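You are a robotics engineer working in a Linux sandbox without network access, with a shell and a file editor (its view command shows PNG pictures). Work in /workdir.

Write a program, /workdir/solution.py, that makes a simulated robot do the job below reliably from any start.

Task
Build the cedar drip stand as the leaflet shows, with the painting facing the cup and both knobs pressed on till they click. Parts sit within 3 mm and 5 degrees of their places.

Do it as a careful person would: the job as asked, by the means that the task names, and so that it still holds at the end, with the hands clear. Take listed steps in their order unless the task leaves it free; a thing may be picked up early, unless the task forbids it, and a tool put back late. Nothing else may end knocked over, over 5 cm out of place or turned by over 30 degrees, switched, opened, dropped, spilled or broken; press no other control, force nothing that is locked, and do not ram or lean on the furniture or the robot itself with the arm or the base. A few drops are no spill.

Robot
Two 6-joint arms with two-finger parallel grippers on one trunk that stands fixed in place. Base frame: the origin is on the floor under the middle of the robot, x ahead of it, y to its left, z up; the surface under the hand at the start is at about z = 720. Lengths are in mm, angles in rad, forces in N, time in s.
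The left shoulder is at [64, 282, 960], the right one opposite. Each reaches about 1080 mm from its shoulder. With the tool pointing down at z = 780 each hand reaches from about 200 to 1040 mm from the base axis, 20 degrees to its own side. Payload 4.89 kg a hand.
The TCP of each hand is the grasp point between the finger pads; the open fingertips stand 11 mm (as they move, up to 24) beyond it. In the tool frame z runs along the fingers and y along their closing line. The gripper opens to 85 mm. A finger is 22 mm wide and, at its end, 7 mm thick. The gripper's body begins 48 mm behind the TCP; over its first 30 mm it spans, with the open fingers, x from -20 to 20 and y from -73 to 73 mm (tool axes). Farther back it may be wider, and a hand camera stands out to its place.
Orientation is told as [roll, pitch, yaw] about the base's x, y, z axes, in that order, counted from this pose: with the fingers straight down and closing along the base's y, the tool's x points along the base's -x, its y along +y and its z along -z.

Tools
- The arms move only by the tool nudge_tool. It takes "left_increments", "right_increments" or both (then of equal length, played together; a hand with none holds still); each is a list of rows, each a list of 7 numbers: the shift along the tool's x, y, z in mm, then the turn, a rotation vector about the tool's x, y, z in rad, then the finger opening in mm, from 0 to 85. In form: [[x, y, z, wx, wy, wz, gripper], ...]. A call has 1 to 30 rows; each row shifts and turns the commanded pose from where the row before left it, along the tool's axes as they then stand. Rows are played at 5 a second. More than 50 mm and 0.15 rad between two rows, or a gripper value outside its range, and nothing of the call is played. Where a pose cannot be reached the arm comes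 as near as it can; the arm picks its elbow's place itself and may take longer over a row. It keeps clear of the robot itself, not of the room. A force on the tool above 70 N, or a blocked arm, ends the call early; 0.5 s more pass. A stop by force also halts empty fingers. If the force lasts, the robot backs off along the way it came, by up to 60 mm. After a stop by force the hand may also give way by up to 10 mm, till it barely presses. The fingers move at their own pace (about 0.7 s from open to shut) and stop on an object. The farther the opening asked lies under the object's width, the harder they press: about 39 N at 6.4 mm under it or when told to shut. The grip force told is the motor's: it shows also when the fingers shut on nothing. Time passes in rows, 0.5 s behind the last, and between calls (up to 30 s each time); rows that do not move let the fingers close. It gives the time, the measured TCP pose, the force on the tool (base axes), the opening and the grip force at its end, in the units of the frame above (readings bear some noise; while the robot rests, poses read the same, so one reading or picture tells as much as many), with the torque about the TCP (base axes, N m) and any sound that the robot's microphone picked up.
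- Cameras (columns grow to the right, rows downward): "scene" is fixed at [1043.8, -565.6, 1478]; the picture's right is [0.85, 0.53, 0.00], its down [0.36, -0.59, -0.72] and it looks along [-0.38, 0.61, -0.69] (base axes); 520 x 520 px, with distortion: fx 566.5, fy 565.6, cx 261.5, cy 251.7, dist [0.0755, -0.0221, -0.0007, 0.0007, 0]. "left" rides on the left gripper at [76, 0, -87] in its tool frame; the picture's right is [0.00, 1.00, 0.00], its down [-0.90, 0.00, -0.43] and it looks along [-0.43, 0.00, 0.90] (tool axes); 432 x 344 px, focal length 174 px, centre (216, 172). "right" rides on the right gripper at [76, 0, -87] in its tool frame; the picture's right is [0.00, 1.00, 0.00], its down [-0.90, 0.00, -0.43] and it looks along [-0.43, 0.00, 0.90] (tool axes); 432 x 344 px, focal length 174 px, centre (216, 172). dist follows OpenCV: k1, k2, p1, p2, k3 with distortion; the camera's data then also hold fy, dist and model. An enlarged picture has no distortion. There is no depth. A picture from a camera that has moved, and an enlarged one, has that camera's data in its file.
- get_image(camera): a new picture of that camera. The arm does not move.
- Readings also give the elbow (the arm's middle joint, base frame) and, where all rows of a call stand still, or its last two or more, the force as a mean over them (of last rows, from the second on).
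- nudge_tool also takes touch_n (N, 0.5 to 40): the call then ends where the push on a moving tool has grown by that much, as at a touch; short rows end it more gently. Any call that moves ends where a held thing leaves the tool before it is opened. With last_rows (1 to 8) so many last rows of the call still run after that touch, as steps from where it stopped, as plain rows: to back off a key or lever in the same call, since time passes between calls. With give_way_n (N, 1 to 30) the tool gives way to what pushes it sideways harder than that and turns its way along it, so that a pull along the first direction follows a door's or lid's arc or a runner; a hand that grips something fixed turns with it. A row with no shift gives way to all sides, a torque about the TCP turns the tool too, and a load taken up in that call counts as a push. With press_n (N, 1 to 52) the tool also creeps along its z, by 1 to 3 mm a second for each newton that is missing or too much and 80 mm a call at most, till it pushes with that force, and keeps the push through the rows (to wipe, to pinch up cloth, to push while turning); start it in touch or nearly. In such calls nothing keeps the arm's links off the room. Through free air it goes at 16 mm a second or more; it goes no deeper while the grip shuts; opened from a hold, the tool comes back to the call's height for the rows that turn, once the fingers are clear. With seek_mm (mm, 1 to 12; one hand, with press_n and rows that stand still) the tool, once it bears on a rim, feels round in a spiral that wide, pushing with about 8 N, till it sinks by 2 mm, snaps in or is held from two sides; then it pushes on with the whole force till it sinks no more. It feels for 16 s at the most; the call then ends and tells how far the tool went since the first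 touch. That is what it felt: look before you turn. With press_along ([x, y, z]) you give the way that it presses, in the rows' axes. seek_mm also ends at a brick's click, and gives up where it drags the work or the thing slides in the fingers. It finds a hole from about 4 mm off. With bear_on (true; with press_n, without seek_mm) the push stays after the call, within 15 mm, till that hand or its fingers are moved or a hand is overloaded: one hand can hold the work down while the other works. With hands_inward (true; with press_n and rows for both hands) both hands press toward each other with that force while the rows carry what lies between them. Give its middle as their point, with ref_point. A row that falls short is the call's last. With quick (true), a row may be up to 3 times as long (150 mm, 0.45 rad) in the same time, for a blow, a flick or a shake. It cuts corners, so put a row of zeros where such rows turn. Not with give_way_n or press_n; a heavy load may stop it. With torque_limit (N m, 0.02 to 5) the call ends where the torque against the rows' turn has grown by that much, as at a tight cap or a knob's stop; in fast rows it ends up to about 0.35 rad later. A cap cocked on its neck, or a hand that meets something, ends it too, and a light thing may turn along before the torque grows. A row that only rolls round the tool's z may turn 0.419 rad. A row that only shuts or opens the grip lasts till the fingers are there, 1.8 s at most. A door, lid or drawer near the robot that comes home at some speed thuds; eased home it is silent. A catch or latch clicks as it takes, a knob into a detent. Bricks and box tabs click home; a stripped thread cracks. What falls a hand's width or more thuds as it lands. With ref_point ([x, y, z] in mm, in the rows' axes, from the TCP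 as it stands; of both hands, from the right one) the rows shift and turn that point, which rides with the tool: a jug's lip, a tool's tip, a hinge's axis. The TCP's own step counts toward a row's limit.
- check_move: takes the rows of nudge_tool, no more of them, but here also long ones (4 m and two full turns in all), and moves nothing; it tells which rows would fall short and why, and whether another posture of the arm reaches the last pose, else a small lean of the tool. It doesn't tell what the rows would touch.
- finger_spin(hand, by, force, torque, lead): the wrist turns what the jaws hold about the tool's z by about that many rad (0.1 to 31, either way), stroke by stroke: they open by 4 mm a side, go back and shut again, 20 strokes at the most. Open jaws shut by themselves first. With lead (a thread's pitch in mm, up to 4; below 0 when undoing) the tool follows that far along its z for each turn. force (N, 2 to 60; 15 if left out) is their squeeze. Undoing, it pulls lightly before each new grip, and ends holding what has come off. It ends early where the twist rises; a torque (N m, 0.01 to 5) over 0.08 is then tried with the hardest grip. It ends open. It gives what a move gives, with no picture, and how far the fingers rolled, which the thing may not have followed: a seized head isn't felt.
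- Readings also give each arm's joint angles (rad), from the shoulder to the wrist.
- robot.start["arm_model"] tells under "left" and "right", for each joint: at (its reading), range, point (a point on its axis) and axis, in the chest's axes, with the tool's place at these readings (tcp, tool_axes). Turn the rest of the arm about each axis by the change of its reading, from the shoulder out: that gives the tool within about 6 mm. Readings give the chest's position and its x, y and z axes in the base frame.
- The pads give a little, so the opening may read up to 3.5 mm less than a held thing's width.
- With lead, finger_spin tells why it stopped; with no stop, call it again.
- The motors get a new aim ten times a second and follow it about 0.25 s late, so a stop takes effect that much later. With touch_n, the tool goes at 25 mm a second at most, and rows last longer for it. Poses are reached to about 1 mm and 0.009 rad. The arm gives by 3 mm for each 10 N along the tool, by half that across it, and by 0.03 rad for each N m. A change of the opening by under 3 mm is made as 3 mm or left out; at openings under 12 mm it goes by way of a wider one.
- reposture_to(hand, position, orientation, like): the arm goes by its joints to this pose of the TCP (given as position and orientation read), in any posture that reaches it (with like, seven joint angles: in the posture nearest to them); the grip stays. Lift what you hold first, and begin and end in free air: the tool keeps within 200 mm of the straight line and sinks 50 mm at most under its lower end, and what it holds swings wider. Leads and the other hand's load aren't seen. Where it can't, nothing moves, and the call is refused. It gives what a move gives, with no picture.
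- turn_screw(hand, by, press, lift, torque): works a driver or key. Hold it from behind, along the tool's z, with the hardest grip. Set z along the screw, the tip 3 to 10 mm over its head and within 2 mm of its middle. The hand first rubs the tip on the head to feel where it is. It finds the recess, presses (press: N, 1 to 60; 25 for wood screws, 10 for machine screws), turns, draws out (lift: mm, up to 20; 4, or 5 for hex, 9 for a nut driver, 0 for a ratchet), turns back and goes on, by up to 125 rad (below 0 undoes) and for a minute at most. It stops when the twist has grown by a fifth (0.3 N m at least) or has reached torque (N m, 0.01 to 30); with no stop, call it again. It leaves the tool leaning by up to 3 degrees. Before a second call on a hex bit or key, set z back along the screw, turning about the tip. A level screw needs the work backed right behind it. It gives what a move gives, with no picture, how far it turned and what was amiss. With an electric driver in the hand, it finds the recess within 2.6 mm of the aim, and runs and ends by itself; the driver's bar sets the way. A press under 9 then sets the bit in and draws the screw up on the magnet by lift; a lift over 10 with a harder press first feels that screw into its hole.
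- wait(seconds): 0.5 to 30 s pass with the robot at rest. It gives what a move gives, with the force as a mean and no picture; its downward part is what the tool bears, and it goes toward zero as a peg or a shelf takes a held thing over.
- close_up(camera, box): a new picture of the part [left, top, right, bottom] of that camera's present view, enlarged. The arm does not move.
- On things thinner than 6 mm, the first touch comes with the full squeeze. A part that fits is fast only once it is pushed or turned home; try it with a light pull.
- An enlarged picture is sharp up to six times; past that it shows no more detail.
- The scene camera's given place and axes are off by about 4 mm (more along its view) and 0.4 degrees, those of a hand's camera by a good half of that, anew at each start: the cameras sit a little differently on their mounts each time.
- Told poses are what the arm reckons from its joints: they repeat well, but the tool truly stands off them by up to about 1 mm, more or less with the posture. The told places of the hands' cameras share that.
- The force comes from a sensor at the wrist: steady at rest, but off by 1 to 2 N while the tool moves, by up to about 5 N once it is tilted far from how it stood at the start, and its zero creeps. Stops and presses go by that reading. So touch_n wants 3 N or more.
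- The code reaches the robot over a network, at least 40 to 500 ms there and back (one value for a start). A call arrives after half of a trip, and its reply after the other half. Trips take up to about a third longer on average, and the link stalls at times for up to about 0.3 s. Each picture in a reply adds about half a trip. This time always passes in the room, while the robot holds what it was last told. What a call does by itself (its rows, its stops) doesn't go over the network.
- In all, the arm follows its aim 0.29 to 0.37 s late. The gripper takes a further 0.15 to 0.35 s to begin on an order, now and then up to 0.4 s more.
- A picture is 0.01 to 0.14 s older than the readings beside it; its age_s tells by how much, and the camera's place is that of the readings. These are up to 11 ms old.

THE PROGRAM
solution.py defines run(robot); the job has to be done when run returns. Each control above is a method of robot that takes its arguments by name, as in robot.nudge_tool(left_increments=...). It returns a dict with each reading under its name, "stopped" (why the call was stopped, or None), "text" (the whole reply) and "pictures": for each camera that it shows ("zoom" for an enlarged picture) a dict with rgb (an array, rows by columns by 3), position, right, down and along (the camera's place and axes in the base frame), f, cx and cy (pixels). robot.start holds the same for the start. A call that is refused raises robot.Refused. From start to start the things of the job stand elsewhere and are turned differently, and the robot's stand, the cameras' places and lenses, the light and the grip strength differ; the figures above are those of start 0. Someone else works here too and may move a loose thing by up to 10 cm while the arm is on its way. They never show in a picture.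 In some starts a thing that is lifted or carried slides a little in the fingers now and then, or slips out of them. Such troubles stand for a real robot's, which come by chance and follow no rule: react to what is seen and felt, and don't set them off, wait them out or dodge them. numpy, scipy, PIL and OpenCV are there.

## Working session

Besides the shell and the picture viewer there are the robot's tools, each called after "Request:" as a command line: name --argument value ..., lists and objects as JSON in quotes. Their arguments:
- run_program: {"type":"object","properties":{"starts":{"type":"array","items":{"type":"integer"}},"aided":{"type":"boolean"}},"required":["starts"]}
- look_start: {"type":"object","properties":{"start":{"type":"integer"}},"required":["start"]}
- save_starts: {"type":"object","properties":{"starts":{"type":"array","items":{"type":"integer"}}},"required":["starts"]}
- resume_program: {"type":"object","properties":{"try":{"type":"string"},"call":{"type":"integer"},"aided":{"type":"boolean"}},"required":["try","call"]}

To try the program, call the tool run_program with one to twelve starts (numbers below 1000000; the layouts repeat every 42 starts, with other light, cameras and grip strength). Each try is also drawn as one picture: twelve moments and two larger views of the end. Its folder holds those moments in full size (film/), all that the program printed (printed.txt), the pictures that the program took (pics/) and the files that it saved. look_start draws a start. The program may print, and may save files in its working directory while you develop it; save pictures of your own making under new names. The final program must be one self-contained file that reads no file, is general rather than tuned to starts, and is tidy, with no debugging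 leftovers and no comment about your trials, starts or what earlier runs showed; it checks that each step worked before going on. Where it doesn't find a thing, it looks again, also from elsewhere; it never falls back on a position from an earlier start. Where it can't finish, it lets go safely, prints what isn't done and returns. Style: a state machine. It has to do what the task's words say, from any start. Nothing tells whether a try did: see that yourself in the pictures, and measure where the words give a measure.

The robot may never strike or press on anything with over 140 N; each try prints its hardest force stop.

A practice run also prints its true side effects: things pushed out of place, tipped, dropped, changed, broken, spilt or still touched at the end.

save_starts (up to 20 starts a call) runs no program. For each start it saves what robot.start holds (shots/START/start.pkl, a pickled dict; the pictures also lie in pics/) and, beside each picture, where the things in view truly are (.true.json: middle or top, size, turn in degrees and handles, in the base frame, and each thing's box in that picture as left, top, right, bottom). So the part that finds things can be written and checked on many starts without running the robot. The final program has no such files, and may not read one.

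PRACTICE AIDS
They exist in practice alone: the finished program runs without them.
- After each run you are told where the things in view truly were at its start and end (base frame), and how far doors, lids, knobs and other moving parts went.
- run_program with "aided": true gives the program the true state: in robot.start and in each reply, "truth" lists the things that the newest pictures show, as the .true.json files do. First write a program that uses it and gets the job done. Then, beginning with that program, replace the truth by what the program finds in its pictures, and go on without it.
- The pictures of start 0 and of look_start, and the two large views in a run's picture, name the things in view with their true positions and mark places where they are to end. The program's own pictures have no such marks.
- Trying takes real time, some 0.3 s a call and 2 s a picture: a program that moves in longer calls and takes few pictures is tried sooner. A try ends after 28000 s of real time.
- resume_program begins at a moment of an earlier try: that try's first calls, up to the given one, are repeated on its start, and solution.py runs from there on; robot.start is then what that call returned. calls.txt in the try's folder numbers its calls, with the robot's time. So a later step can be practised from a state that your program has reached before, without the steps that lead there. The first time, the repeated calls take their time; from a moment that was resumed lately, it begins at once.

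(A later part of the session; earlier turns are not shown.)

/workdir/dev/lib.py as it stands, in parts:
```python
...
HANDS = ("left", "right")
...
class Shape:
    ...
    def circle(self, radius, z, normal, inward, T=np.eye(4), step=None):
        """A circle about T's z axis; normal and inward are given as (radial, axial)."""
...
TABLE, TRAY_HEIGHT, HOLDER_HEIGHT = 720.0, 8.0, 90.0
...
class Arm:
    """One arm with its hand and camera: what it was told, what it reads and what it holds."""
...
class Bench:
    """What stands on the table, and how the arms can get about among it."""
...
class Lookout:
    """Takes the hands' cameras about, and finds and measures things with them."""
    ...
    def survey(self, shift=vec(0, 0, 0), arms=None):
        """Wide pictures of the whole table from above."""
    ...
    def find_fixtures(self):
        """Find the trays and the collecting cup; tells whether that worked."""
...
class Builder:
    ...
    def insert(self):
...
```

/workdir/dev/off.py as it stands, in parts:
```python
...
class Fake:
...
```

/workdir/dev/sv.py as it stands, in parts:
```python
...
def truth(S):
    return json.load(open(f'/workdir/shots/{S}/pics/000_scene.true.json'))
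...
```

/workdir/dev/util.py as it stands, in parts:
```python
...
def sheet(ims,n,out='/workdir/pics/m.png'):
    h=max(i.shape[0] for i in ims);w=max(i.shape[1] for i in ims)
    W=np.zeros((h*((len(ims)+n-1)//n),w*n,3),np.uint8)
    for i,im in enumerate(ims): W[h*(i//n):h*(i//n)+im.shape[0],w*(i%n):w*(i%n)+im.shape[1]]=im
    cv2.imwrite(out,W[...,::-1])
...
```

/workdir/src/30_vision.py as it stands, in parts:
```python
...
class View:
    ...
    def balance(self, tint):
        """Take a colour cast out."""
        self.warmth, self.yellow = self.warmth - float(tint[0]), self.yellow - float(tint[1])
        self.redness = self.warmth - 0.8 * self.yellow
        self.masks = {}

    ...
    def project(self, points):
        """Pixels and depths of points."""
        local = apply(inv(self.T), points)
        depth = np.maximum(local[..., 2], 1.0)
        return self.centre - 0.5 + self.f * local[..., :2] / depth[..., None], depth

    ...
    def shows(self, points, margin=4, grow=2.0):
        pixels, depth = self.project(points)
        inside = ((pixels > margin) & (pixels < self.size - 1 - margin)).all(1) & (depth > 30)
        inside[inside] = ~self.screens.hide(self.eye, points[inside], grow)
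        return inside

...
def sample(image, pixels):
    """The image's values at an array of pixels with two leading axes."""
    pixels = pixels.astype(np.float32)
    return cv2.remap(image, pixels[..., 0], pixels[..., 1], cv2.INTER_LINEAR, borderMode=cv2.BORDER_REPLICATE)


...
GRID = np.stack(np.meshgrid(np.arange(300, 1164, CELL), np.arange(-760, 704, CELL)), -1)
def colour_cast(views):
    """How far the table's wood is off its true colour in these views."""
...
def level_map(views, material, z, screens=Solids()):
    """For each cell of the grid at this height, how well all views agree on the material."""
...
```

```bash
cd /workdir; cat src/60_bench.py src/70_lookout.py
```

```text
# ---------------------------------------------------------------- planning

APPROACH, STANDOFF = 55.0, 35.0
SHOULDER = np.eye(6)[1]
NO_LOAD = np.zeros((0, 4))


class Plan:
    """Which arm takes a part, by which grasp, and the pose in which it sets the part down.

    `mating` tells that the goal is in the stand, `final` that the part stays there.
    """

    def __init__(self, arm, grasp, goal, cost, mating):
        self.arm, self.grasp, self.goal, self.cost = arm, grasp, goal, cost
        self.mating, self.final = mating, True


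class Bench:
    """What stands on the table, and how the arms can get about among it."""

    def __init__(self, arms):
        self.arms = arms
        self.parts = leaflet_steps()
        self.base = self.parts[0]
        self.fixtures, self.bounds = Solids(), Solids.box((150, 1500), (-1200, 1200), (TABLE - 100, TABLE))
        self.middle, self.trays, self.bare_wood, self.site = None, [], None, None

    def furnish(self, trays):
        """Put in the two trays and what stands by them: rails, slot, holder and leaflet."""
        right, left = self.trays = sorted(trays, key=lambda T: T[1, 3])
        self.middle = raised(blend(right, left, 0.5), -TRAY_HEIGHT)
        self.fixtures = (TRAY.solids.placed(right) + TRAY.solids.placed(left)
                         + Solids.box((-47, -37), (-107, 7), (0, 8), right)
                         + Solids.box((62, 72), (-107, 7), (0, 8), right)
                         + Solids.box((-101, -19), (61, 79), (0, 10), right)
                         + Solids.box((-136, -44), (-111, -19), (0, HOLDER_HEIGHT), left)
                         + LEAFLET.solids.placed(self.middle @ at(-155, 0, 0)))
        self.bounds += Solids.box((-400, 700), (560, 1200), (0, 200), self.middle)
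        self.bounds += Solids.box((-100, 700), (620, 1200), (0, 390), self.middle)

    def other(self, arm):
        return self.arms[1 - self.arms.index(arm)]

    def things(self, without=()):
        return sum((p.solids() for p in self.parts if p.T is not None and p not in without), self.fixtures)

    def obstacles(self, arm, without=(), parked=False):
        other = self.other(arm)
        theirs = other.solids_at(other.park, FULL_OPEN) if parked else other.solids()
        return self.bounds + self.things(without) + theirs.grown(25.0)

    def subject(self, part):
        return Subject(part.kind.shape, part.T, self.things([part]))

    def stand(self, without=None):
        """The cedar pieces that are built in so far, as one subject in the base's frame."""
        shape = Shape("cedar", 4.0)
        pieces = [p for p in self.parts if p.done and p.kind.colour == "cedar" and p is not without]
        for part in pieces:
            shape.join(part.kind.shape, inv(self.base.T) @ part.T)
        return Subject(shape, self.base.T, self.things(pieces))

    def move_stand(self, T):
        shift = T @ inv(self.base.T)
        for part in self.parts:
            if part.done:
                part.T = shift @ part.T

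    def twins(self, part):
        return [p for p in self.parts if p.kind is part.kind and p is not part and not p.done]

    def seats(self, part):
        if part is self.base:
            return [self.site]
        return [self.base.T @ part.seat @ at(0, 0, 0, spin) for spin in part.kind.spins]

    def lift(self, part, T):
        """How far a part has to go straight up from T; more where it sticks in the stand."""
        seats = [self.base.T @ p.seat for p in self.parts[1:] if p.kind is part.kind and self.base.done]
        inside = [S[2, 3] - T[2, 3] + part.kind.entry + 25 for S in seats if np.hypot(*(S - T)[:2, 3]) < 15]
        return max([part.kind.lift] + inside)

    def picks(self, part, T):
        """The (arm, grasp, cost) by which the part can be taken from T, the better grasps first."""
        obstacles, lift = [self.obstacles(arm, [part], parked=True) for arm in self.arms], self.lift(part, T)
        for grasp, (arm, around) in itertools.product(part.kind.grasps, zip(self.arms, obstacles)):
            G = T @ grasp.T
            if G[2, 2] > 0.05:
                continue
            cost = arm.ease([G, backed(G, APPROACH / 2), backed(G, APPROACH)], grasp.opening, around)
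            hand = moved_balls(grasp.T, arm.balls_at(grasp.width)[1])
            if cost < np.inf and part.kind.shape.solids.room(hand) > -3.2:
                cost = max(cost, arm.ease([G, raised(G, lift / 2), raised(G, lift)], grasp.width, around))
                if cost < np.inf:
                    yield arm, grasp, grasp.cost + cost

    def placing(self, arm, grasp, P, height, obstacles):
        """The cost of coming down to the tool pose P from this height, letting go and backing off."""
        cost = arm.ease([P, backed(P, APPROACH / 2), backed(P, APPROACH)], grasp.opening, obstacles)
        if cost < np.inf:
            way_down = [raised(P, h) for h in np.linspace(height, 0, 2 + int(height / 30))]
            cost = max(cost, arm.ease(way_down, grasp.width, obstacles))
        return cost + max(P[2, 2] + 0.6, 0)

    def plan(self, part, picks, goals, mating, enough=0.3):
        """The cheapest way found to bring the part to one of the goals, or None."""
        height = part.kind.entry + STANDOFF if mating else min(part.kind.lift, STANDOFF)
        obstacles = {arm: self.obstacles(arm, [part], parked=True) for arm in self.arms}
        best, known = Plan(None, None, None, np.inf, mating), {}
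        for arm, grasp, cost in picks:
            if grasp.cost + enough > best.cost:
                break
            for goal in goals:
                P = goal @ grasp.T
                key = arm, (np.round(P * (50, 50, 50, 1)) + 0.0).tobytes()
                if key not in known:
                    known[key] = self.placing(arm, grasp, P, height, obstacles[arm])
                if cost + known[key] < best.cost:
                    best = Plan(arm, grasp, goal, cost + known[key], mating)
        return best if best.arm else None

    def direct(self, part, T, enough=0.3):
        """A plan that takes the part from T straight to its seat."""
        return self.plan(part, self.picks(part, T), self.seats(part), part is not self.base, enough)

    def direct_or_twin(self, part, enough=0.3):
        """A direct plan, if need be after the part has changed places with one of its kind."""
        plan = self.direct(part, part.T, enough)
        for twin in self.twins(part):
            if not plan and twin.T is not None:
                part.T, twin.T = twin.T, part.T
                plan = self.direct(part, part.T, enough)
                if not plan:
                    part.T, twin.T = twin.T, part.T
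        return plan

    def free_spots(self, part):
        """Bare places on the table and the trays, away from the stand, the roomiest first."""
        flat = GRID[::6, ::6].reshape(-1, 2)
        level = np.where(self.bare_wood[::6, ::6].ravel() > 0.8, TABLE, np.nan)
        for tray in self.trays:
            edge = (abs(apply(inv(tray), np.insert(flat, 2, 0, 1))[:, :2]) - (155, 120)).max(1)
            level = np.where(edge < -45, TABLE + TRAY_HEIGHT, np.where(edge < 45, np.nan, level))
        spots = np.column_stack([flat, level])[np.isfinite(level)]
        stand = Solids.box((-85, 85), (-70, 70), (-20, 200), self.base.T if self.base.done else self.site)
        away = (self.things([part]) + self.bounds + stand).distances(spots + EZ * 45)
        away = np.where(abs(away - 45) < 0.5, np.inf, away).min(0)
        reach = np.min([np.hypot(*(spots - arm.kinematics.foot)[:, :2].T) for arm in self.arms], 0)
        worth = np.minimum(away, 130) - 0.3 * abs(reach - 620) - 0.04 * np.hypot(*(spots - part.T[:3, 3])[:, :2].T)
        chosen = []
        for i in np.argsort(-worth):
            if away[i] > 50 and all(np.linalg.norm(spots[i] - spot) > 80 for spot in chosen):
                chosen.append(spots[i])
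        return chosen[:14]

    def stops(self, part, on_table=True):
        """Where the part can be set down to be taken anew, as (alike poses, mating)."""
        kind = part.kind
        if kind is KINDS["post"]:
            for twin in self.twins(part):
                yield self.seats(twin), True
        for spot, rest in itertools.product(self.free_spots(part) if on_table else [], kind.rests):
            centred = shifted(rest, -apply(rest, kind.middle) * (1, 1, 0))
            poses = [at(*spot, yaw) @ centred for yaw in range(0, 360, 15)]
            if kind.round and tilt_of(rest) < 1:
                yield poses, False
                continue
            around = self.things([part])
            for T in poses[::2]:
                if around.room(moved_balls(raised(T, 3), kind.balls)) > 2:
                    yield [T], False

    def indirect(self, part, picks=None, on_table=True):
        """The first leg of a way by which the part is set down and taken anew, or None."""
        picks = picks or list(self.picks(part, part.T))
        for goals, mating in self.stops(part, on_table) if picks else []:
            first = self.plan(part, picks, goals, mating, 0.6)
            second = first and self.direct(part, part.kind.levelled(first.goal), 0.6)
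            if second:
                first.final, first.cost = False, first.cost + second.cost + 1.0
                return first
        return None

    def sites(self):
        """Poses for the base between the trays, the handiest first."""
        toward = self.middle[:3, 3] - self.arms[1].kinematics.foot
        handy = np.degrees(np.arctan2(toward[1], toward[0])) + 8 - yaw_of(self.middle)
        options = itertools.product((180, 0), range(-40, 41, 8), (16, 44))
        for flip, swing, space in sorted(options, key=lambda o: abs(o[1]) + o[2] / 2 - o[0] / 6):
            yaw = handy + flip + swing
            depth = 85 * abs(np.cos(rad(yaw))) + 70 * abs(np.sin(rad(yaw)))
            yield self.middle @ at(depth + space - 155, 0, BASE_HEIGHT, yaw)

    def order_posts(self, site):
        """The farther post goes in first, so that the nearer mortise is free to turn it in."""
        posts = [part for part in self.parts if part.kind is KINDS["post"]]
        foot = self.arms[1].kinematics.foot
        seats = sorted((post.seat for post in posts), key=lambda S: -np.linalg.norm((site @ S)[:3, 3] - foot))
        for post, seat in zip(posts, seats):
            post.seat = seat

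    def rehearse(self, site, limit):
        """The cost of building the stand at this site, as far as it stays under the limit."""
        saved = [(part.T, part.done) for part in self.parts]
        self.order_posts(site)
        lining = moved_balls(site, self.base.kind.balls)
        total = sum(1.5 for p in self.parts[1:] if p.T is not None and p.solids().room(lining) < 10)
        self.base.T, self.base.done = site, True
        for part in self.parts[1:]:
            if part.T is not None and part.kind is not KINDS["knob"] and total < limit:
                plan = self.direct_or_twin(part, 0.6) or self.indirect(part, on_table=False)
                total += plan.cost if plan else 3.0 if part.kind.round else 6.0
            part.T, part.done = site @ part.seat, True
        for part, (T, done) in zip(self.parts, saved):
            part.T, part.done = T, done
        return total

    def choose_site(self):
        best = np.inf
        for site in self.sites():
            cost = self.rehearse(site, best)
            if cost < best:
                best, self.site = cost - 0.2, site
        self.order_posts(self.site)

    def route(self, arm, end, obstacles, load, margins):
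        """Joint poses that lead to `end` over everything, or None."""
        start, opening = arm.joints, max(arm.opening, arm.grip)
        first, last = (arm.room(q, opening, obstacles, load) for q in (start, end))

        def track(vias):
            joints = [start]
            for q in [*vias, end]:
                rows = int((abs(q - joints[-1]) / vec(0.05, 0.05, 0.06, 0.11, 0.11, 0.12)).max()) + 1
                joints += list(np.linspace(joints[-1], q, 2 * rows + 1)[1:]) + [q, q]
            return joints[:-2]

        def free(joints, margin):
            points = np.array([arm.kinematics.chain(q)[0][:3, 3] for q in joints])
            gone = np.cumsum(np.linalg.norm(np.diff(points, axis=0, prepend=points[:1]), axis=1))
            needed = np.minimum(np.minimum(first + 0.15 * gone, last + 0.15 * (gone[-1] - gone)) - 1.5, margin)
            return points[:, 0].min() > 300 and all(
                arm.room(joints[i], opening, obstacles, load) > needed[i] for i in RANDOM.permutation(len(joints)))

        ways = [[]] + [[start + a * SHOULDER, end + b * SHOULDER] for lift in (0.02, 0.06, 0.13, 0.23, 0.36, 0.5)
                       for a, b in ((lift, lift / 8), (lift / 8, lift), (lift, lift))]
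        for margin, vias in itertools.product(margins, ways):
            if free(track(vias), margin):
                return track(vias)[2::2]
        for _ in range(200):
            vias = [q + RANDOM.normal(size=6) * vec(0.12, 0, 0.2, 0.15, 0.15, 0) + RANDOM.uniform(0.05, 0.5) * SHOULDER
                    for q in (start, end)]
            if all(arm.kinematics.joints(arm.kinematics.chain(q)[0]) is not None for q in vias):
                if free(track(vias), 8.0):
                    return track(vias)[2::2]
        return None

    def travel(self, arm, end, load=NO_LOAD, margins=(30.0, 14.0), keep_off=Solids()):
        """Bring an arm to these joints by a free way."""
        if end is None:
            raise Setback("a pose is out of reach")
        if abs(end - arm.joints).max() < 0.002:
            return
        joints = self.route(arm, end, self.obstacles(arm) + keep_off, load, margins)
        if joints is None:
            raise Setback(f"the {arm.name} arm finds no free way")
        poses = [arm.kinematics.chain(q)[0] for q in joints]
        reply = arm.play(poses, step=49.0, angle=0.145)
        if reply["stopped"] or gap(arm.T, poses[-1])[0] > 8:
            raise Setback(f"the {arm.name} arm was stopped on its way: {reply['stopped']}")

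    def park(self, arm, keep_off=Solids()):
        self.travel(arm, arm.park, keep_off=keep_off)


# ---------------------------------------------------------------- looking

WAYS = np.array([about(EZ, azimuth) @ about(EY, -height) @ EX
                 for azimuth in range(0, 360, 20) for height in (18, 32, 46, 60, 74)])
KNOB_AXES = [EZ, -EZ] + [about(EZ, yaw) @ about(EY, tilt) @ EZ
                         for tilt, step in ((86, 24), (45, 45), (130, 45)) for yaw in range(0, 360, step)]


class Sight:
    """A piece of the scene, given by points around it, and the subjects to be seen in it."""

    def __init__(self, points, border, subjects):
        self.points, self.border, self.subjects = points, border, subjects
        self.centre = (points.min(0) + points.max(0)) / 2
        self.radius = np.linalg.norm(points - self.centre, axis=1).max() + border
        self.distance = max(185.0, 2.2 * self.radius + 20)
        self.seen = [[s.visible(self.centre + self.distance * way, self.centre, self.radius) for s in subjects]
                     for way in WAYS]
        self.plenty = 0.75 * np.max([[len(points) for points in row] for row in self.seen], 0) + 1

    def worth(self, eye, counts, taken):
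        """From 0 to 1, what a view from the eye adds to those already taken."""
        value = np.sqrt(np.minimum(np.array(counts) / self.plenty, 1).prod())
        for view in taken:
            value *= ramp(np.linalg.norm(np.cross(unit(eye - self.centre), unit(view.eye - self.centre))), 0.25, 0.85)
        return value

    def worth_of(self, view, taken):
        counts = [view.shows(s.visible(view.eye, self.centre, self.radius)).sum() for s in self.subjects]
        return self.worth(view.eye, counts, taken)


class Lookout:
    """Takes the hands' cameras about, and finds and measures things with them."""

    def __init__(self, bench):
        self.bench, self.overview, self.table = bench, [], None

    def picture(self, arm, sight=None):
        view = arm.picture(sight.points, sight.border) if sight else arm.picture()
        view.screens = view.screens + self.bench.other(arm).solids()
        return view

    def survey(self, shift=vec(0, 0, 0), arms=None):
        """Wide pictures of the whole table from above."""
        self.overview = []
        for arm in arms or self.bench.arms:
            side, views = np.sign(arm.kinematics.foot[1]), []
            for x, y, lean in ((570, 420, -6), (800, 330, -8), (740, 60, -5)):
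                T = pose(about(EY, -lean) @ DOWN, vec(x, y * side, 1075) + shift)
                q = arm.kinematics.joints(T)
                if q is not None and arm.room(q, FULL_OPEN, self.bench.obstacles(arm)) > 10:
                    self.bench.travel(arm, q)
                    if not arm.calibrated:
                        arm.calibrate()
                    views.append(self.picture(arm))
            cast = colour_cast(views) if views else np.zeros(2)
            arm.tint = arm.tint + cast
            for view in views:
                view.balance(cast)
            self.overview += views
            self.bench.park(arm)

    def find_fixtures(self):
        """Find the trays and the collecting cup; tells whether that worked."""
        bench, views = self.bench, self.overview
        field = np.maximum(level_map(views, "grey", TABLE + TRAY_HEIGHT), level_map(views, "cedar", TABLE + 30))
        pair = TRAY.solids.placed(at(0, 245, 0)) + TRAY.solids.placed(at(0, -245, 0))
        best = None
        for _, T in footprints(field, pair, at(0, 0, TABLE + TRAY_HEIGHT), range(-15, 16, 3), True, 4):
            fits = [fit(TRAY, T @ at(0, y, 0), views, (14, 14, 1), (0.2, 0.2, 3)) for y in (-245, 245)]
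            if not best or sum(f.share for f in fits) > sum(f.share for f in best):
                best = fits
        if not best or not all(f.good(0.42) for f in best):
            return False
        bench.furnish([at(*f.T[:2, 3], TABLE + TRAY_HEIGHT, yaw_of(f.T)) for f in best])
        wood = level_map(views, "wood", TABLE)
        away = bench.fixtures.distances(np.insert(GRID.reshape(-1, 2), 2, TABLE + 5, 1)).min(0).reshape(wood.shape)
        patches = ndimage.label(ndimage.binary_opening(wood > 0.6, iterations=3))[0]
        cells = np.argwhere(np.isin(patches, patches[(away < 40) & (patches > 0)]))[:, ::-1]
        self.table = cv2.fillConvexPoly(np.zeros_like(wood), cv2.convexHull(cells.astype(np.int32)), 1.0) > 0
        bench.bare_wood = ndimage.uniform_filter(wood, 25) * self.table
        field = level_map(views, "grey", TABLE + 48) * (away > 20)
        rim = Solids.cylinder(50, (0, 50))
        for _, T in footprints(field, rim, at(0, 0, TABLE), [0], ndimage.binary_dilation(self.table, iterations=12), 4):
            found = fit(BOWL, T, views, (16, 16, 2), 0.5)
            if found.good(0.55):
                bench.fixtures += BOWL.solids.placed(found.T).grown(4)
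        return True

    def guesses(self, part):
        """Poses in which the part may lie, by the wide pictures, the likeliest first."""
        bench, kind, views = self.bench, part.kind, self.overview
        others = bench.things([part])
        if kind is KINDS["panel"]:
            return [bench.trays[0] @ at(-60, 70, 0, 180)]
        if kind is KINDS["sock"]:
            return [bench.trays[1] @ at(-90, -65, HOLDER_HEIGHT, 180)]
        found = []
        for rest in kind.rests:
            lying = shifted(rest, vec(0, 0, TABLE + 4) - apply(rest, kind.middle) * (1, 1, 0))
            yaws = [0] if kind.round and tilt_of(rest) < 1 else range(0, 360, 30 if kind.round else 8)
            for T in [lying] if kind.round else [lying, raised(lying, 14)]:
                level = apply(T, kind.middle)[2] if kind.round else apply(T, kind.corners)[:, 2].max() - 4
                field = level_map(views, kind.colour, level, others.grown(-2))
                found += footprints(field, kind.shape.solids, T, yaws, self.table, 30)
        solid = others + bench.bounds
        found = [pair for pair in found if solid.distances(apply(pair[1], kind.middle[None])).min() > 3]
        found = sorted(found, key=lambda pair: -pair[0])[:14]
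        if kind is not KINDS["knob"]:
            fits = [(score, fit(kind.shape, T, views, 8.0, 4.0, others, kind.middle)) for score, T in found]
            found = sorted(((score + f.share, f.T) for score, f in fits if f.good(0.4)), key=lambda pair: -pair[0])
        poses = []
        for _, T in found:
            if all(np.linalg.norm(apply(T, kind.middle) - apply(P, kind.middle)) > 22 for P in poses):
                poses.append(T)
        return poses[:4]

    def look(self, arm, sight, taken, elevation, keep_off=Solids()):
        """Take the arm's camera to where it adds the most to the views taken, for a picture."""
        bench = self.bench
        other, obstacles = bench.other(arm).solids(), bench.obstacles(arm) + keep_off
        eyes = sight.centre + sight.distance * WAYS
        worth = np.array([sight.worth(eye, [(~other.hide(eye, points)).sum() for points in row], taken)
                          for eye, row in zip(eyes, sight.seen)])
        worth *= np.exp(-((np.degrees(np.arcsin(WAYS[:, 2])) - elevation) / 55) ** 2)
        least, best = 3.0, None
        for i in np.argsort(-worth):
            if worth[i] < np.exp(-least):
                break
            for scale, roll, above in itertools.product((1.0, 1.3, 1.7), range(0, 360, 30), (16, 28)):
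                R = frame(-WAYS[i], -EZ) @ about(EZ, roll) @ about(EX, -above)
                q = arm.kinematics.joints(pose(R, sight.centre + scale * sight.distance * WAYS[i]) @ inv(arm.mount), 12)
                if q is not None:
                    cost = 0.6 * np.log(scale) - np.log(worth[i]) + 0.1 * abs(q - arm.joints).max() + above / 300
                    if cost < least and arm.room(q, arm.opening, obstacles) > 18:
                        least, best = cost, q
        if best is None:
            return None
        bench.travel(arm, best, keep_off=keep_off)
        return self.picture(arm, sight)

    def two_views(self, sight, movers, elevation, keep_off=Solids()):
        """Pictures of the sight from two sides, from where the cameras are if that will do."""
        views = []
        for arm in self.bench.arms:
            if np.linalg.norm(arm.T[:3, 3] - sight.centre) < 1.8 * sight.distance and arm.sees(sight.centre):
                view = self.picture(arm, sight)
                if sight.worth_of(view, views) > 0.45:
                    views.append(view)
        for arm in movers:
            while len(views) < 2:
                view = self.look(arm, sight, views, elevation, keep_off)
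                if view is None:
                    break
                views.append(view)
        if not views:
            raise Setback("no camera finds a place to look from")
        return views

    def examine(self, part, guess):
        """Look at a part closely from two sides; tells whether it is there, and notes its pose."""
        bench, kind = self.bench, part.kind
        part.T, middle = guess, apply(guess, kind.middle)
        arms = sorted(bench.arms, key=lambda arm: np.linalg.norm(middle - arm.kinematics.foot))
        bench.park(arms[1])
        subject = bench.subject(part)
        views = self.two_views(Sight(apply(guess, kind.corners), 16.0, [subject]), arms, 52.0)
        if kind.round:
            turns = [guess[:3, :3]] + [frame(axis, vec(0.1, 0.2, 1)) for axis in KNOB_AXES]
            found = subject.fit(views, 9.0, (16, 16, 0.1), kind.middle, [pose(R, middle - R @ kind.middle) for R in turns])
        else:
            found = subject.fit(views, 9.0, 7.0, kind.middle, [guess @ twin for twin in kind.twins])
        part.T = kind.levelled(found.T) if found.good() else None
        return part.T is not None

    def anchor(self, views, centre, without=None, shift=3.0):
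        """Set each view right by the stand that it shows; returns those for which that worked."""
        bench, stand = self.bench, self.bench.stand(without)
        pivot = apply(inv(stand.T), centre)
        fits = [stand.fit([view], (shift, shift, 0.5), (0.25, 0.25, shift / 3), pivot) for view in views]
        kept = [(view, found) for view, found in zip(views, fits) if found.good(0.5, 20)]
        if kept:
            surest = max((found for _, found in kept), key=Fit.worth).T
            T = at(0, 0, stand.T[2, 3], yaw_of(surest))
            bench.move_stand(shifted(T, (apply(surest, pivot) - apply(T, pivot)) * (1, 1, 0)))
        for view, found in kept:
            view.T = bench.base.T @ inv(found.T) @ view.T
        return [view for view, _ in kept]
```

```bash
cd /workdir; cat src/80_builder.py; cat dev/debug.py mk.sh build.sh dev/util.py dev/sv.py dev/off.py dev/fs.py dev/fs2.py dev/off4.py
```

```text
# ---------------------------------------------------------------- the job

MOST_SETBACKS = 8


class Builder:
    """The state machine. Each state is a method that returns the next state, or None at the end."""

    def __init__(self, robot):
        readings = dict(robot.start)
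        self.robot = robot
        self.bench = Bench([Arm(robot, name, readings) for name in HANDS])
        self.lookout = Lookout(self.bench)
        self.part, self.plan, self.hold = None, None, None
        self.setbacks, self.tries = 0, 0

    def run(self):
        state = self.start
        while state:
            try:
                state = state()
            except (Setback, self.robot.Refused) as trouble:
                print(f"setback with the {self.part.name if self.part else 'bench'}: {trouble}")
                self.setbacks += 1
                state = self.recover if self.setbacks <= MOST_SETBACKS else self.give_up

    # ---- helpers

    @property
    def arm(self):
        return self.plan.arm

    def tool_goal(self, height=0.0):
        """The tool's pose that brings the held part this far above its goal."""
        return raised(self.plan.goal @ inv(self.hold), height)

    def check_hold(self):
        if abs(self.arm.opening - self.plan.grasp.width + 1) > 4.5:
            self.hold, self.part.T = None, None
            raise Setback("it is not between the fingers")

    def glide(self, T, touch=5.0, step=2.5):
        """Go straight to T slowly; tells whether something was touched on the way."""
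        return bool(self.arm.play([T], step=step, touch_n=touch)["stopped"])

    def way_ahead(self):
        """The room that the working arm needs to set its part down and back off."""
        arm, P = self.arm, self.tool_goal()
        poses = [raised(P, h) for h in np.linspace(0, self.part.kind.entry + STANDOFF, 3)] + [backed(P, APPROACH)]
        joints = [arm.kinematics.joints(T, 0.0) for T in poses]
        return sum((arm.solids_at(q, self.plan.grasp.opening) for q in joints if q is not None), Solids()).grown(15.0)

    # ---- states

    def start(self):
        """Look over the table and choose where the stand is to be built."""
        bench, lookout = self.bench, self.lookout
        for arm in bench.arms:
            arm.play([raised(arm.aim, max(1070 - arm.aim[2, 3], 0))], FULL_OPEN)
        for arm in bench.arms:
            bench.park(arm)
        lookout.survey()
        if not lookout.find_fixtures():
            raise Setback("the trays are not found")
        for part in sorted(bench.parts, key=lambda p: p.kind.round):
            part.T = next(iter(lookout.guesses(part)), None)
        for part in bench.parts:
            if part.kind is KINDS["post"] and part.T is not None:
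                lookout.examine(part, part.T)
        bench.choose_site()
        return self.next_step

    def next_step(self):
        self.part = next((part for part in self.bench.parts if not part.done), None)
        return self.locate if self.part else None

    def locate(self):
        """Find the part: where it was last seen, else wherever new wide pictures suggest."""
        part, lookout = self.part, self.lookout
        if part.T is not None and lookout.examine(part, part.T):
            return self.choose_way
        lookout.survey(RANDOM.uniform(-1, 1, 3) * (50, 60, 0))
        if any(lookout.examine(part, guess) for guess in lookout.guesses(part)):
            return self.choose_way
        raise Setback("it is not found")

    def choose_way(self):
        bench, part = self.bench, self.part
        seen = part.T
        self.plan = bench.direct_or_twin(part) or bench.indirect(part)
        if not self.plan:
            raise Setback("no grasp is found for it")
        return self.grasp if part.T is seen else self.locate

    def grasp(self):
        bench, part, arm, grasp = self.bench, self.part, self.arm, self.plan.grasp
        bench.park(bench.other(arm))
        arm.set_fingers(grasp.opening)
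        bench.travel(arm, arm.kinematics.joints(backed(part.T @ grasp.T, APPROACH)))
        subject = bench.subject(part)
        view = self.lookout.picture(arm, Sight(apply(part.T, part.kind.corners), 12.0, [subject]))
        found = subject.fit([view], 2.0, 1.0, part.kind.middle)
        if found.count > 40 and not found.good(0.42):
            raise Setback("it is no longer where it was")
        G = part.T @ grasp.T
        lift = bench.lift(part, part.T)
        if part is bench.base:
            if not self.glide(raised(G, -8), 3.0) or abs(arm.T[2, 3] - G[2, 3] + 4) > 3:
                raise Setback("the fingers do not meet its top face")
            arm.play([raised(arm.aim, arm.T[2, 3] + 3.5 - arm.aim[2, 3])])
        elif self.glide(G, step=4.0) and gap(arm.T, G)[0] > 3:
            raise Setback("the fingers meet something on their way to it")
        arm.set_fingers(grasp.width - 9)
        self.hold, part.T = inv(grasp.T), None
        self.check_hold()
        arm.play([raised(arm.aim, lift)], step=12.0)
        self.check_hold()
        return self.carry

    def carry(self):
        bench, part, arm = self.bench, self.part, self.arm
        if not self.plan.mating:
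            self.feel_hold()
        height = part.kind.entry + STANDOFF if self.plan.mating else min(part.kind.lift, STANDOFF)
        part.T, self.tries = None, 0
        bench.travel(arm, arm.kinematics.joints(self.tool_goal(height), 0.0), moved_balls(self.hold, part.kind.balls),
                     (5.0,) if part is bench.base else (30.0, 14.0))
        self.check_hold()
        return self.align if self.plan.mating else self.set_down

    def feel_hold(self):
        """See by the hand's own camera how the part lies in the fingers."""
        part, arm = self.part, self.arm
        part.T = arm.T @ self.hold
        subject = self.bench.subject(part)
        view = self.lookout.picture(arm, Sight(apply(part.T, part.kind.corners), 20.0, [subject]))
        found = subject.fit([view], 3.0, (2, 2, 8) if part is self.bench.base else 3.0, self.plan.grasp.T[:3, 3], [part.T])
        if found.good():
            self.hold = inv(arm.T) @ found.T

    def set_down(self):
        self.glide(self.tool_goal(-6), 4.0)
        self.check_hold()
        if (self.arm.T @ self.hold)[2, 3] - self.plan.goal[2, 3] > 6:
            raise Setback("something is in the way where it is to be set down")
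        return self.release

    def measure_hold(self, rough):
        """See the held part and the stand in the same pictures, and so where the one is to the other."""
        bench, part, arm, kind = self.bench, self.part, self.arm, self.part.kind
        part.T = arm.T @ self.hold
        seat = inv(bench.base.T) @ self.plan.goal
        points = np.vstack([apply(part.T, kind.corners if rough else kind.joint),
                            apply(raised(self.plan.goal, kind.entry - 12), kind.joint)])
        sight = Sight(points, 18.0 if rough else 12.0, [bench.subject(part), bench.stand()])
        views = self.lookout.two_views(sight, [bench.other(arm)], 35.0, self.way_ahead())
        views = self.lookout.anchor(views, sight.centre, shift=6.0 if rough else 2.0)
        if not views:
            raise Setback("the stand is not where it was")
        self.plan.goal = bench.base.T @ seat
        axes = inv(self.hold)[:3, :3]
        spin = vec(1, 1, 0.01 if kind.round else 1)[:, None]
        if rough:
            starts = [arm.T @ pose(about(EY, angle)) @ self.hold for angle in (0, -12, 12)]
            found = bench.subject(part).fit(views, axes * (9, 4, 9), spin * axes * (3, 9, 3), inv(self.hold)[:3, 3], starts)
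        else:
            found = bench.subject(part).fit(views, 2.0, spin * np.eye(3) * 1.0, kind.joint.mean(0))
        if not found.good(0.45):
            raise Setback("it is not made out in the fingers")
        self.hold, part.T = inv(arm.T) @ found.T, found.T

    def align(self):
        arm, entry = self.arm, self.part.kind.entry
        self.measure_hold(rough=True)
        arm.play([self.tool_goal(entry + STANDOFF)], step=20.0)
        if self.glide(self.tool_goal(entry + 8), step=4.0):
            self.check_hold()
            raise Setback("it meets something above its seat")
        self.measure_hold(rough=False)
        return self.insert

    def insert(self):
        arm, entry = self.arm, self.part.kind.entry
        arm.reach(self.tool_goal(entry + 2))
        self.glide(self.tool_goal(-4), 6.0)
        self.check_hold()
        short = (arm.T @ self.hold)[2, 3] - self.plan.goal[2, 3]
        print(f"DEV short {short:.1f}")
        if short < (entry - 3 if self.part.kind is KINDS["knob"] else 1.8):
            return self.release
        self.tries += 1
        if self.tries > 5:
            raise Setback("it does not go into its seat")
        arm.play([raised(arm.aim, entry + 8 - short)], step=6.0)
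        self.measure_hold(rough=False)
        return self.insert

    def release(self):
        arm, part = self.arm, self.part
        part.T, self.hold = arm.T @ self.hold, None
        arm.set_fingers(self.plan.grasp.opening)
        arm.play([backed(arm.aim, APPROACH)], step=12.0)
        if not self.plan.final:
            return self.locate
        return self.press if part.kind is KINDS["knob"] else self.check

    def press(self):
        """Push the knob home with the shut fingertips."""
        bench, part = self.bench, self.part
        ball, options = apply(part.T, (0, 0, 20.5)), []
        obstacles = {arm: bench.obstacles(arm, [part], parked=True) for arm in bench.arms}
        for arm, tilt, azimuth, roll in itertools.product(bench.arms, (0, 10, 20, 30), range(0, 360, 45), (0, 90, 180, 270)):
            R = frame(*slanted(azimuth, tilt)) @ about(EZ, roll)
            T = pose(R, ball - R[:, 2] * (11.5 + fingertip(0)))
            options.append((tilt / 15 + arm.ease([raised(T, 30), raised(T, -12)], 0.0, obstacles[arm]), arm.name, arm, T))
        cost, _, arm, T = min(options, key=lambda option: option[0])
        if cost == np.inf:
            raise Setback("no hand can press it")
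        self.plan.arm = arm
        bench.park(bench.other(arm))
        bench.travel(arm, arm.kinematics.joints(raised(T, 30)))
        arm.set_fingers(0)
        self.glide(raised(T, -14), 4.0)
        print("DEV touched", (arm.T[:3, 3] - T[:3, 3]).round(1))
        reply = arm.play([arm.aim] * 12, press_n=50.0, press_along=[*map(float, arm.aim[:3, :3].T @ -EZ)])
        print("DEV pressed", (arm.T[:3, 3] - T[:3, 3]).round(1), reply["text"])
        arm.play([raised(T, 30)], step=12.0)
        arm.set_fingers(FULL_OPEN)
        part.T = self.plan.goal
        return self.check

    def check(self):
        """See whether the part sits where it should."""
        bench, part, kind = self.bench, self.part, self.part.kind
        if part is bench.base:
            if not self.lookout.examine(part, part.T):
                raise Setback("it is lost from sight")
            distance, degrees = gap(part.T, bench.site)
            part.done = distance < 8 and degrees < 4 and tilt_of(part.T) < 1.5
            if part.done:
                part.T = at(*part.T[:3, 3], yaw_of(part.T))
            return self.next_step
        seat = inv(bench.base.T) @ self.plan.goal
        part.T = self.plan.goal
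        sight = Sight(apply(part.T, kind.corners), 16.0, [bench.subject(part), bench.stand()])
        views = self.lookout.two_views(sight, [bench.other(self.arm), self.arm], 40.0)
        views = self.lookout.anchor(views, sight.centre, shift=5.0)
        part.T = bench.base.T @ seat
        found = bench.subject(part).fit(views, 4.0, (3, 3, 0.01 if kind.round else 3), kind.middle)
        distance, degrees = gap(found.T, part.T)
        print(f"DEV check {part.name} {distance:.2f} {degrees:.2f}", (inv(part.T) @ found.T)[:3, 3].round(2), found.share)
        if not found.good(0.45) or distance > 2.2 or degrees > 3.5:
            raise Setback("it does not sit in its place")
        part.T, part.done, self.setbacks = found.T, True, 0
        return self.next_step

    def recover(self):
        return self.give_up

    def give_up(self):
        print("not done:", ", ".join(part.name for part in self.bench.parts if not part.done))
        return None


def run(robot):
    Builder(robot).run()


# ======================================================= development wrapper
import pickle, time, os, traceback, sys
np.set_printoptions(suppress=True, precision=2, linewidth=200)
DEV = dict(n=0, calls=0, log=open('log.txt', 'w'), fits=0)
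def L(*a): print(*a, file=DEV['log'], flush=True)
def _show(T): return 'None' if T is None else f'{T[:3,3].round(1)} yaw {yaw_of(T):.1f} z {T[:3,2].round(3)}'
def _pack(v): return dict(rgb=v.rgb.astype(np.uint8), T=v.T.copy(), f=v.f, centre=v.centre, screens=(v.screens.poses, v.screens.halves, v.screens.radii), tint=getattr(v, 'tint', (0, 0)))
_balance = View.balance
def balance(self, tint):
    self.tint = np.add(getattr(self, 'tint', (0, 0)), tint); _balance(self, tint)
View.balance = balance
_sfit = Subject.fit
def sfit(self, views, shift, angle, pivot, starts=None):
    t = time.process_time(); f = _sfit(self, views, shift, angle, pivot, starts); DEV['fits'] += 1
    name = next((k for k, v in KINDS.items() if v.shape is self.shape), 'stand')
    d = inv(self.T) @ f.T
    L(f'   fit#{DEV["fits"]} {name} views {len(views)} share {f.share:.2f} n {f.count} moved {apply(d, pivot) - pivot} {np.degrees(turn_of(d[:3,:3]))} {time.process_time()-t:.1f}s')
    sh = self.shape
    pickle.dump(dict(name=name, views=[_pack(v) for v in views], T=self.T, found=f.T, share=f.share, shift=shift, angle=angle, pivot=pivot, starts=starts,
                     screens=(self.screens.poses, self.screens.halves, self.screens.radii),
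                     shape=None if name != 'stand' else (sh.samples, sh.lathes, (sh.solids.poses, sh.solids.halves, sh.solids.radii), (sh.screens.poses, sh.screens.halves, sh.screens.radii))),
                open(f'fit{DEV["fits"]:03d}.pkl', 'wb'))
    return f
Subject.fit = sfit
_survey = Lookout.survey
def survey(self, *a, **k):
    _survey(self, *a, **k); DEV['n'] += 1
    pickle.dump([_pack(v) for v in self.overview], open(f'survey{DEV["n"]}.pkl', 'wb'))
Lookout.survey = survey
class Spy:
    def __init__(s, r): s.r = r; s.start = r.start; s.Refused = r.Refused
    def __getattr__(s, k):
        def call(**kw):
            DEV['calls'] += 1; out = getattr(s.r, k)(**kw)
            if k not in ('close_up', 'get_image'):
                h = 'left' if 'left_increments' in kw else 'right'; rows = kw.get(h + '_increments', [])
                opts = {a: b for a, b in kw.items() if 'incr' not in a}
                extra = {a: b for a, b in out.items() if 'sound' in a or 'hear' in a}
                L(f'  {DEV["calls"]} t={out.get("clock")} {k[:5]} {h[0]} n={len(rows)} {opts or ""} p={np.array(out[h+"_position"])} F={np.array(out[h+"_ft_force"])} o={out[h+"_opening"]} {(out["stopped"] or "")[:110]} {extra or ""}')
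            return out
        return call
def _snapshot(b):
    be = b.bench; S = lambda s: (s.poses, s.halves, s.radii)
    return dict(parts=[(p.T, p.done, p.seat) for p in be.parts], fixtures=S(be.fixtures), bounds=S(be.bounds), middle=be.middle, trays=be.trays, bare=be.bare_wood, site=be.site,
                arms=[(a.mount, a.tint, a.aim, a.grip, a.calibrated) for a in be.arms], start={k: v for k, v in b.robot.start.items() if k != 'truth'}, calls=DEV['calls'])
def _restore(b, s):
    be = b.bench
    for p, (T, done, seat) in zip(be.parts, s['parts']): p.T, p.done, p.seat = T, done, seat
    be.fixtures, be.bounds, be.middle, be.trays, be.bare_wood, be.site = Solids(*s['fixtures']), Solids(*s['bounds']), s['middle'], s['trays'], s['bare'], s['site']
    for a, v in zip(be.arms, s['arms']): a.mount, a.tint, a.aim, a.grip, a.calibrated = v
def _wrap(name):
    f = getattr(Builder, name)
    def g(self):
        L(f'== {name} [{self.part.name if self.part else ""}] call {DEV["calls"]} cpu {time.process_time():.0f}')
        if name == 'next_step':
            pickle.dump(_snapshot(self), open(f'snap{DEV["calls"]}.pkl', 'wb'))
            if STOP_AFTER and any(p.done and p.name == STOP_AFTER for p in self.bench.parts): return None
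        try: out = f(self)
        except Setback as e: L('!! SETBACK', e); raise
        if name == 'start':
            for p in self.bench.parts: L('   ', p.name, _show(p.T))
            L('    site', _show(self.bench.site))
        if name == 'locate': L('    at', _show(self.part.T))
        if name == 'choose_way':
            p = self.plan; L(f'    plan {p.arm.name} cost {p.cost:.2f} final {p.final} mating {p.mating} grasp {p.grasp.T[:3,3].round()} z {p.grasp.T[:3,2].round(2)} x {p.grasp.T[:3,0].round(2)} goal {_show(p.goal)}')
        return out
    setattr(Builder, name, g)
for _n in STATES: 
    if hasattr(Builder, _n): _wrap(_n)
def run(robot):
    spy = Spy(robot)
    if RESUME:
        s = pickle.load(open(RESUME, 'rb')); now = dict(robot.start); spy.start = s['start']; DEV['calls'] = s['calls']
        b = Builder(spy); b.bench.arms[0].note(robot.wait(seconds=0.5)); DEV['calls'] += 1; _restore(b, s); b.start, real = b.next_step, b.start
    else: b = Builder(spy)
    try: b.run()
    except Exception: L(traceback.format_exc()); print(traceback.format_exc()[-600:])
    L('END calls', DEV['calls'], 'cpu', time.process_time())
#!/bin/bash
# usage: mk.sh [STOP_AFTER] [RESUME]
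cd /workdir; ./build.sh
{ cat dev/lib.py; echo; echo "STOP_AFTER='$1'; RESUME='$2'"; echo "STATES='start next_step locate choose_way grasp carry set_down align insert release press check recover give_up inspect find_stand put_aside'.split()"; cat dev/debug.py; } > solution.py
python -m py_compile solution.py && python -m pyflakes dev/lib.py 2>/dev/null; true
#!/bin/bash
cd /workdir; cat src/*.py > dev/lib.py
import pickle,numpy as np,cv2,glob,json
from lib import *
np.set_printoptions(suppress=True,precision=2,linewidth=180)
def load(f): return View(pickle.load(open(f,'rb'))['pic'])
def overlay(view,items,k=2,screens=None):
    im=cv2.resize(np.clip(view.rgb,0,255).astype(np.uint8),None,fx=k,fy=k,interpolation=cv2.INTER_CUBIC)
    for shape,T in items:
        s=shape.outline(apply(inv(T),view.eye)); P=apply(T,s[:,0]); P=P[view.shows(P)]
        if screens is not None: P=P[~screens.hide(view.eye,P,-.8)]
        for u in view.project(P)[0]:
            c=((u+.5)*k-.5); cv2.circle(im,(int(c[0]*16),int(c[1]*16)),14,(0,255,255),-1,cv2.LINE_AA,4)
    return im
def sheet(ims,n,out='/workdir/pics/m.png'):
    h=max(i.shape[0] for i in ims);w=max(i.shape[1] for i in ims)
    W=np.zeros((h*((len(ims)+n-1)//n),w*n,3),np.uint8)
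    for i,im in enumerate(ims): W[h*(i//n):h*(i//n)+im.shape[0],w*(i%n):w*(i%n)+im.shape[1]]=im
    cv2.imwrite(out,W[...,::-1])
def show(T): return f'{T[:3,3]} yaw {yaw_of(T):.2f} z {T[:3,2]*100}'
def residuals(shape,T,view,reach=2):
    t=Traces(shape,T,view,reach,np.zeros(3),Solids())
    o,w=t.match(np.zeros(6),.8); d=o/t.scale
    groups={}
    for s,dd,ww in zip(t.samples,d,w):
        if ww<.1: continue
        p,tn=s[0],s[1]
        if abs(abs(tn).max()-1)<1e-6: key=('L',)+tuple(np.round(np.where(abs(tn)>.5,999,p),1))+tuple(np.round(s[3],1)+0)
        else: key=('C',round(p[2],1),round(float(s[3][2]),1),int(np.sign(np.cross(s[1],s[3])[2])),int(np.sign(p[0]))*(abs(p[0])>45))
        groups.setdefault(key,[]).append(dd)
    for k,v in groups.items():
        if len(v)>3: print('    ',' '.join(str(x) for x in k).replace('999.0','*'),len(v),f'inward {np.median(v):.2f} sd {np.std(v):.2f}')
import sys; sys.path.insert(0,'/workdir/dev')
from util import *
def mkview(d):
    T=d['T']
    v=View(dict(along=T[:3,2],down=T[:3,1],position=T[:3,3],f=d['f'],cx=d['centre'][0],cy=d['centre'][1],rgb=d['rgb']))
    v.screens=Solids(*d['screens']); v.hand=d['hand']; return v
def survey(S,run='007'):
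    return [mkview(d) for d in pickle.load(open(f'/workdir/runs/{run}_start{S}/survey.pkl','rb'))]
def truth(S):
    return json.load(open(f'/workdir/shots/{S}/pics/000_scene.true.json'))
if __name__=='__main__':
    vs=survey(int(sys.argv[1]))
    sheet([v.rgb.astype(np.uint8) for v in vs],3)
    print(json.dumps(truth(int(sys.argv[1])))[:3000])
from sv import *
import time
class Fake:
    def __init__(s): s.start=pickle.load(open('/workdir/shots/1/start.pkl','rb'))
def mkbench(ox,oy,yaw=0):
    r=Fake(); rd=dict(r.start); arms=[Arm(r,h,rd) for h in HANDS]; b=Bench(arms)
    O=at(ox,oy,728,yaw); b.furnish([O@at(0,-245,0),O@at(0,245,0)])
    P={p.name:p for p in b.parts}
    lie=pose(frame(-EX,-EZ))
    P['first post'].T=O@at(10+84,-264,28)@lie; P['second post'].T=O@at(10+84,-327,28)@lie
    P['panel'].T=O@at(-60,-175,0,180); P['top board'].T=O@at(70,245,12,90); P['sock'].T=O@at(-90,180,90,180)
    P['cup'].T=O@at(-100,400,-8); P['first knob'].T=O@at(150,-420,-8,60)@on_its_side(11.2,86); P['second knob'].T=O@at(60,-170,0,200)@on_its_side(11.2,86)
    return b,P,O
def site(O,yaw,extra=18):
    return O@at(-155+extra+85*abs(np.cos(rad(yaw)))+70*abs(np.sin(rad(yaw))),0,12,yaw)
if __name__=='__main__':
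  for ox,oy in ((685,-120),(700,85),(790,30),(835,-65),(780,-120),(835,90)):
    print('layout',ox,oy)
    for yaw in (-170,-160,-150,-140,-130,30,45):
        b,P,O=mkbench(ox,oy); b.base.T=site(O,yaw); b.base.done=True; out=[]; t=time.time()
        for p in b.parts[1:]:
            pl=b.plan_to_seat(p,p.T,enough=.6)
            out.append(f'{pl.arm.name[0]}{pl.cost:.1f}' if pl else '  - ')
            p.T=b.base.T@p.seat; p.done=True
        print(f'  {yaw:5d}',' '.join(out),f'{time.time()-t:.1f}s')
from off import *
for S in map(int,sys.argv[1:]):
    r=Fake(); rd=dict(r.start); arms=[Arm(r,h,rd) for h in HANDS]; b=Bench(arms); lk=Lookout(b)
    vs=survey(S)[:6]
    for g in (vs[:3],vs[3:]):
        c=colour_cast(g)
        for v in g: v.balance(c)
    lk.overview=vs; t=time.time(); ok=lk.find_fixtures(); tr=truth(S)['things']
    print(S,ok,show(b.middle),len(b.fixtures.radii),f'{time.time()-t:.1f}s')
    for p in sorted(b.parts,key=lambda p:p.kind.round):
        g=lk.guesses(p); p.T=g[0] if g else None
        key={'base':'base','top board':'top board'}.get(p.name,p.name.split()[-1]); key='blue cup' if key=='cup' else 'coffee sock' if key=='sock' else key
        C=[np.array(x['centre']) for x in tr if key in x['name'] and 'post board' not in x['name']]
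        print('   ',p.name,[int(min([np.linalg.norm(apply(T,p.kind.middle)-c) for c in C]+[999])) for T in g],end='')
    print(f' {time.time()-t:.1f}s')
from off import *
ims=[]
for S,names in ((2,['first post']),(13,['cup']),(17,['cup']),(1,['cup'])):
    r=Fake(); rd=dict(r.start); arms=[Arm(r,h,rd) for h in HANDS]; b=Bench(arms); lk=Lookout(b)
    vs=survey(S)[:6]
    for g in (vs[:3],vs[3:]):
        c=colour_cast(g)
        for v in g: v.balance(c)
    lk.overview=vs; lk.find_fixtures()
    if S==2:
        f=level_map(vs,'cedar',776,b.fixtures.grown(-2))
        for sc,T in footprints(f,POST.solids,on_its_side(20+736),range(0,360,8),lk.table,10): print(round(sc,2),apply(T,vec(0,0,84)),yaw_of(T),fit(POST,T,vs,8.,4.,b.fixtures,vec(0,0,84)).share)
        print([t['centre'] for t in truth(S)['things'] if 'grooved' in t['name']])
    else:
        f=level_map(vs,'enamel',753,b.fixtures.grown(-2)); print([t['centre'] for t in truth(S)['things'] if 'blue' in t['name']])
        print([(round(sc,2),T[:2,3]) for sc,T in footprints(f,CUP.solids,at(0,0,724),[0],lk.table,6)])
    ims.append(cv2.resize(np.dstack([f*255,f*255,np.maximum(f*255,~lk.table*90)]).clip(0,255).astype(np.uint8)[::-1],None,fx=2,fy=2))
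sheet(ims,4)
from off import *
for ox,oy in ((685,-120),(685,-65),(700,85),(735,-80),(790,30),(835,-65),(780,-120),(785,85),(835,20),(835,90),(835,-120)):
    b,P,O=mkbench(ox,oy); P['cup'].T=O@at(-190,330,-8); P['second knob'].T=O@at(100,-170,0,200)@on_its_side(11.2,86)
    P['first post'].T,P['second post'].T=P['second post'].T,P['first post'].T
    t=time.time(); out=[]
    for s in list(b.sites())[:26]:
        out.append(f'{yaw_of(s):.0f}/{s[0,3]-ox:.0f}:{b.rehearse(s,99):.1f}')
    print(ox,oy,' '.join(out),f'{time.time()-t:.0f}s')
```

```bash
cd /workdir; ./build.sh; cd dev; cat > wd.py <<'E'
from off import *
ims=[]
for S in (1,2,3,6,13,17):
    r=Fake(); rd=dict(r.start); arms=[Arm(r,h,rd) for h in HANDS]; b=Bench(arms); lk=Lookout(b)
    vs=survey(S)[:6]
    for g in (vs[:3],vs[3:]):
        c=colour_cast(g)
        for v in g: v.balance(c)
    lk.overview=vs; lk.find_fixtures()
    P=np.insert(GRID,2,TABLE,-1); acc=np.zeros(GRID.shape[:2]+(3,)); n=np.zeros(GRID.shape[:2])+1e-6
    for v in vs:
        s=v.shows(P.reshape(-1,3)).reshape(n.shape); acc+=s[...,None]*sample(v.rgb,v.project(P)[0]); n+=s
    im=(acc/n[...,None]).astype(np.uint8)
    w=level_map(vs,'wood',TABLE)
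    im[(lk.table^ndimage.binary_erosion(lk.table))]=(255,0,0)
    for t in truth(S)['things']:
        c=t['centre']; cv2.circle(im,(int((c[0]-300)/4),int((c[1]+760)/4)),2,(0,255,0),-1)
    ims+= [im[::-1],np.dstack([w*255]*3).clip(0,255).astype(np.uint8)[::-1]]
    print(S,b.middle[:2,3])
sheet(ims,6)
E
python wd.py
```

```text
1 [698.24  81.3 ]
2 [ 778.25 -118.56]
3 [778.98  21.63]
6 [792.38  25.33]
13 [ 680.54 -116.91]
17 [ 690.99 -122.76]
```

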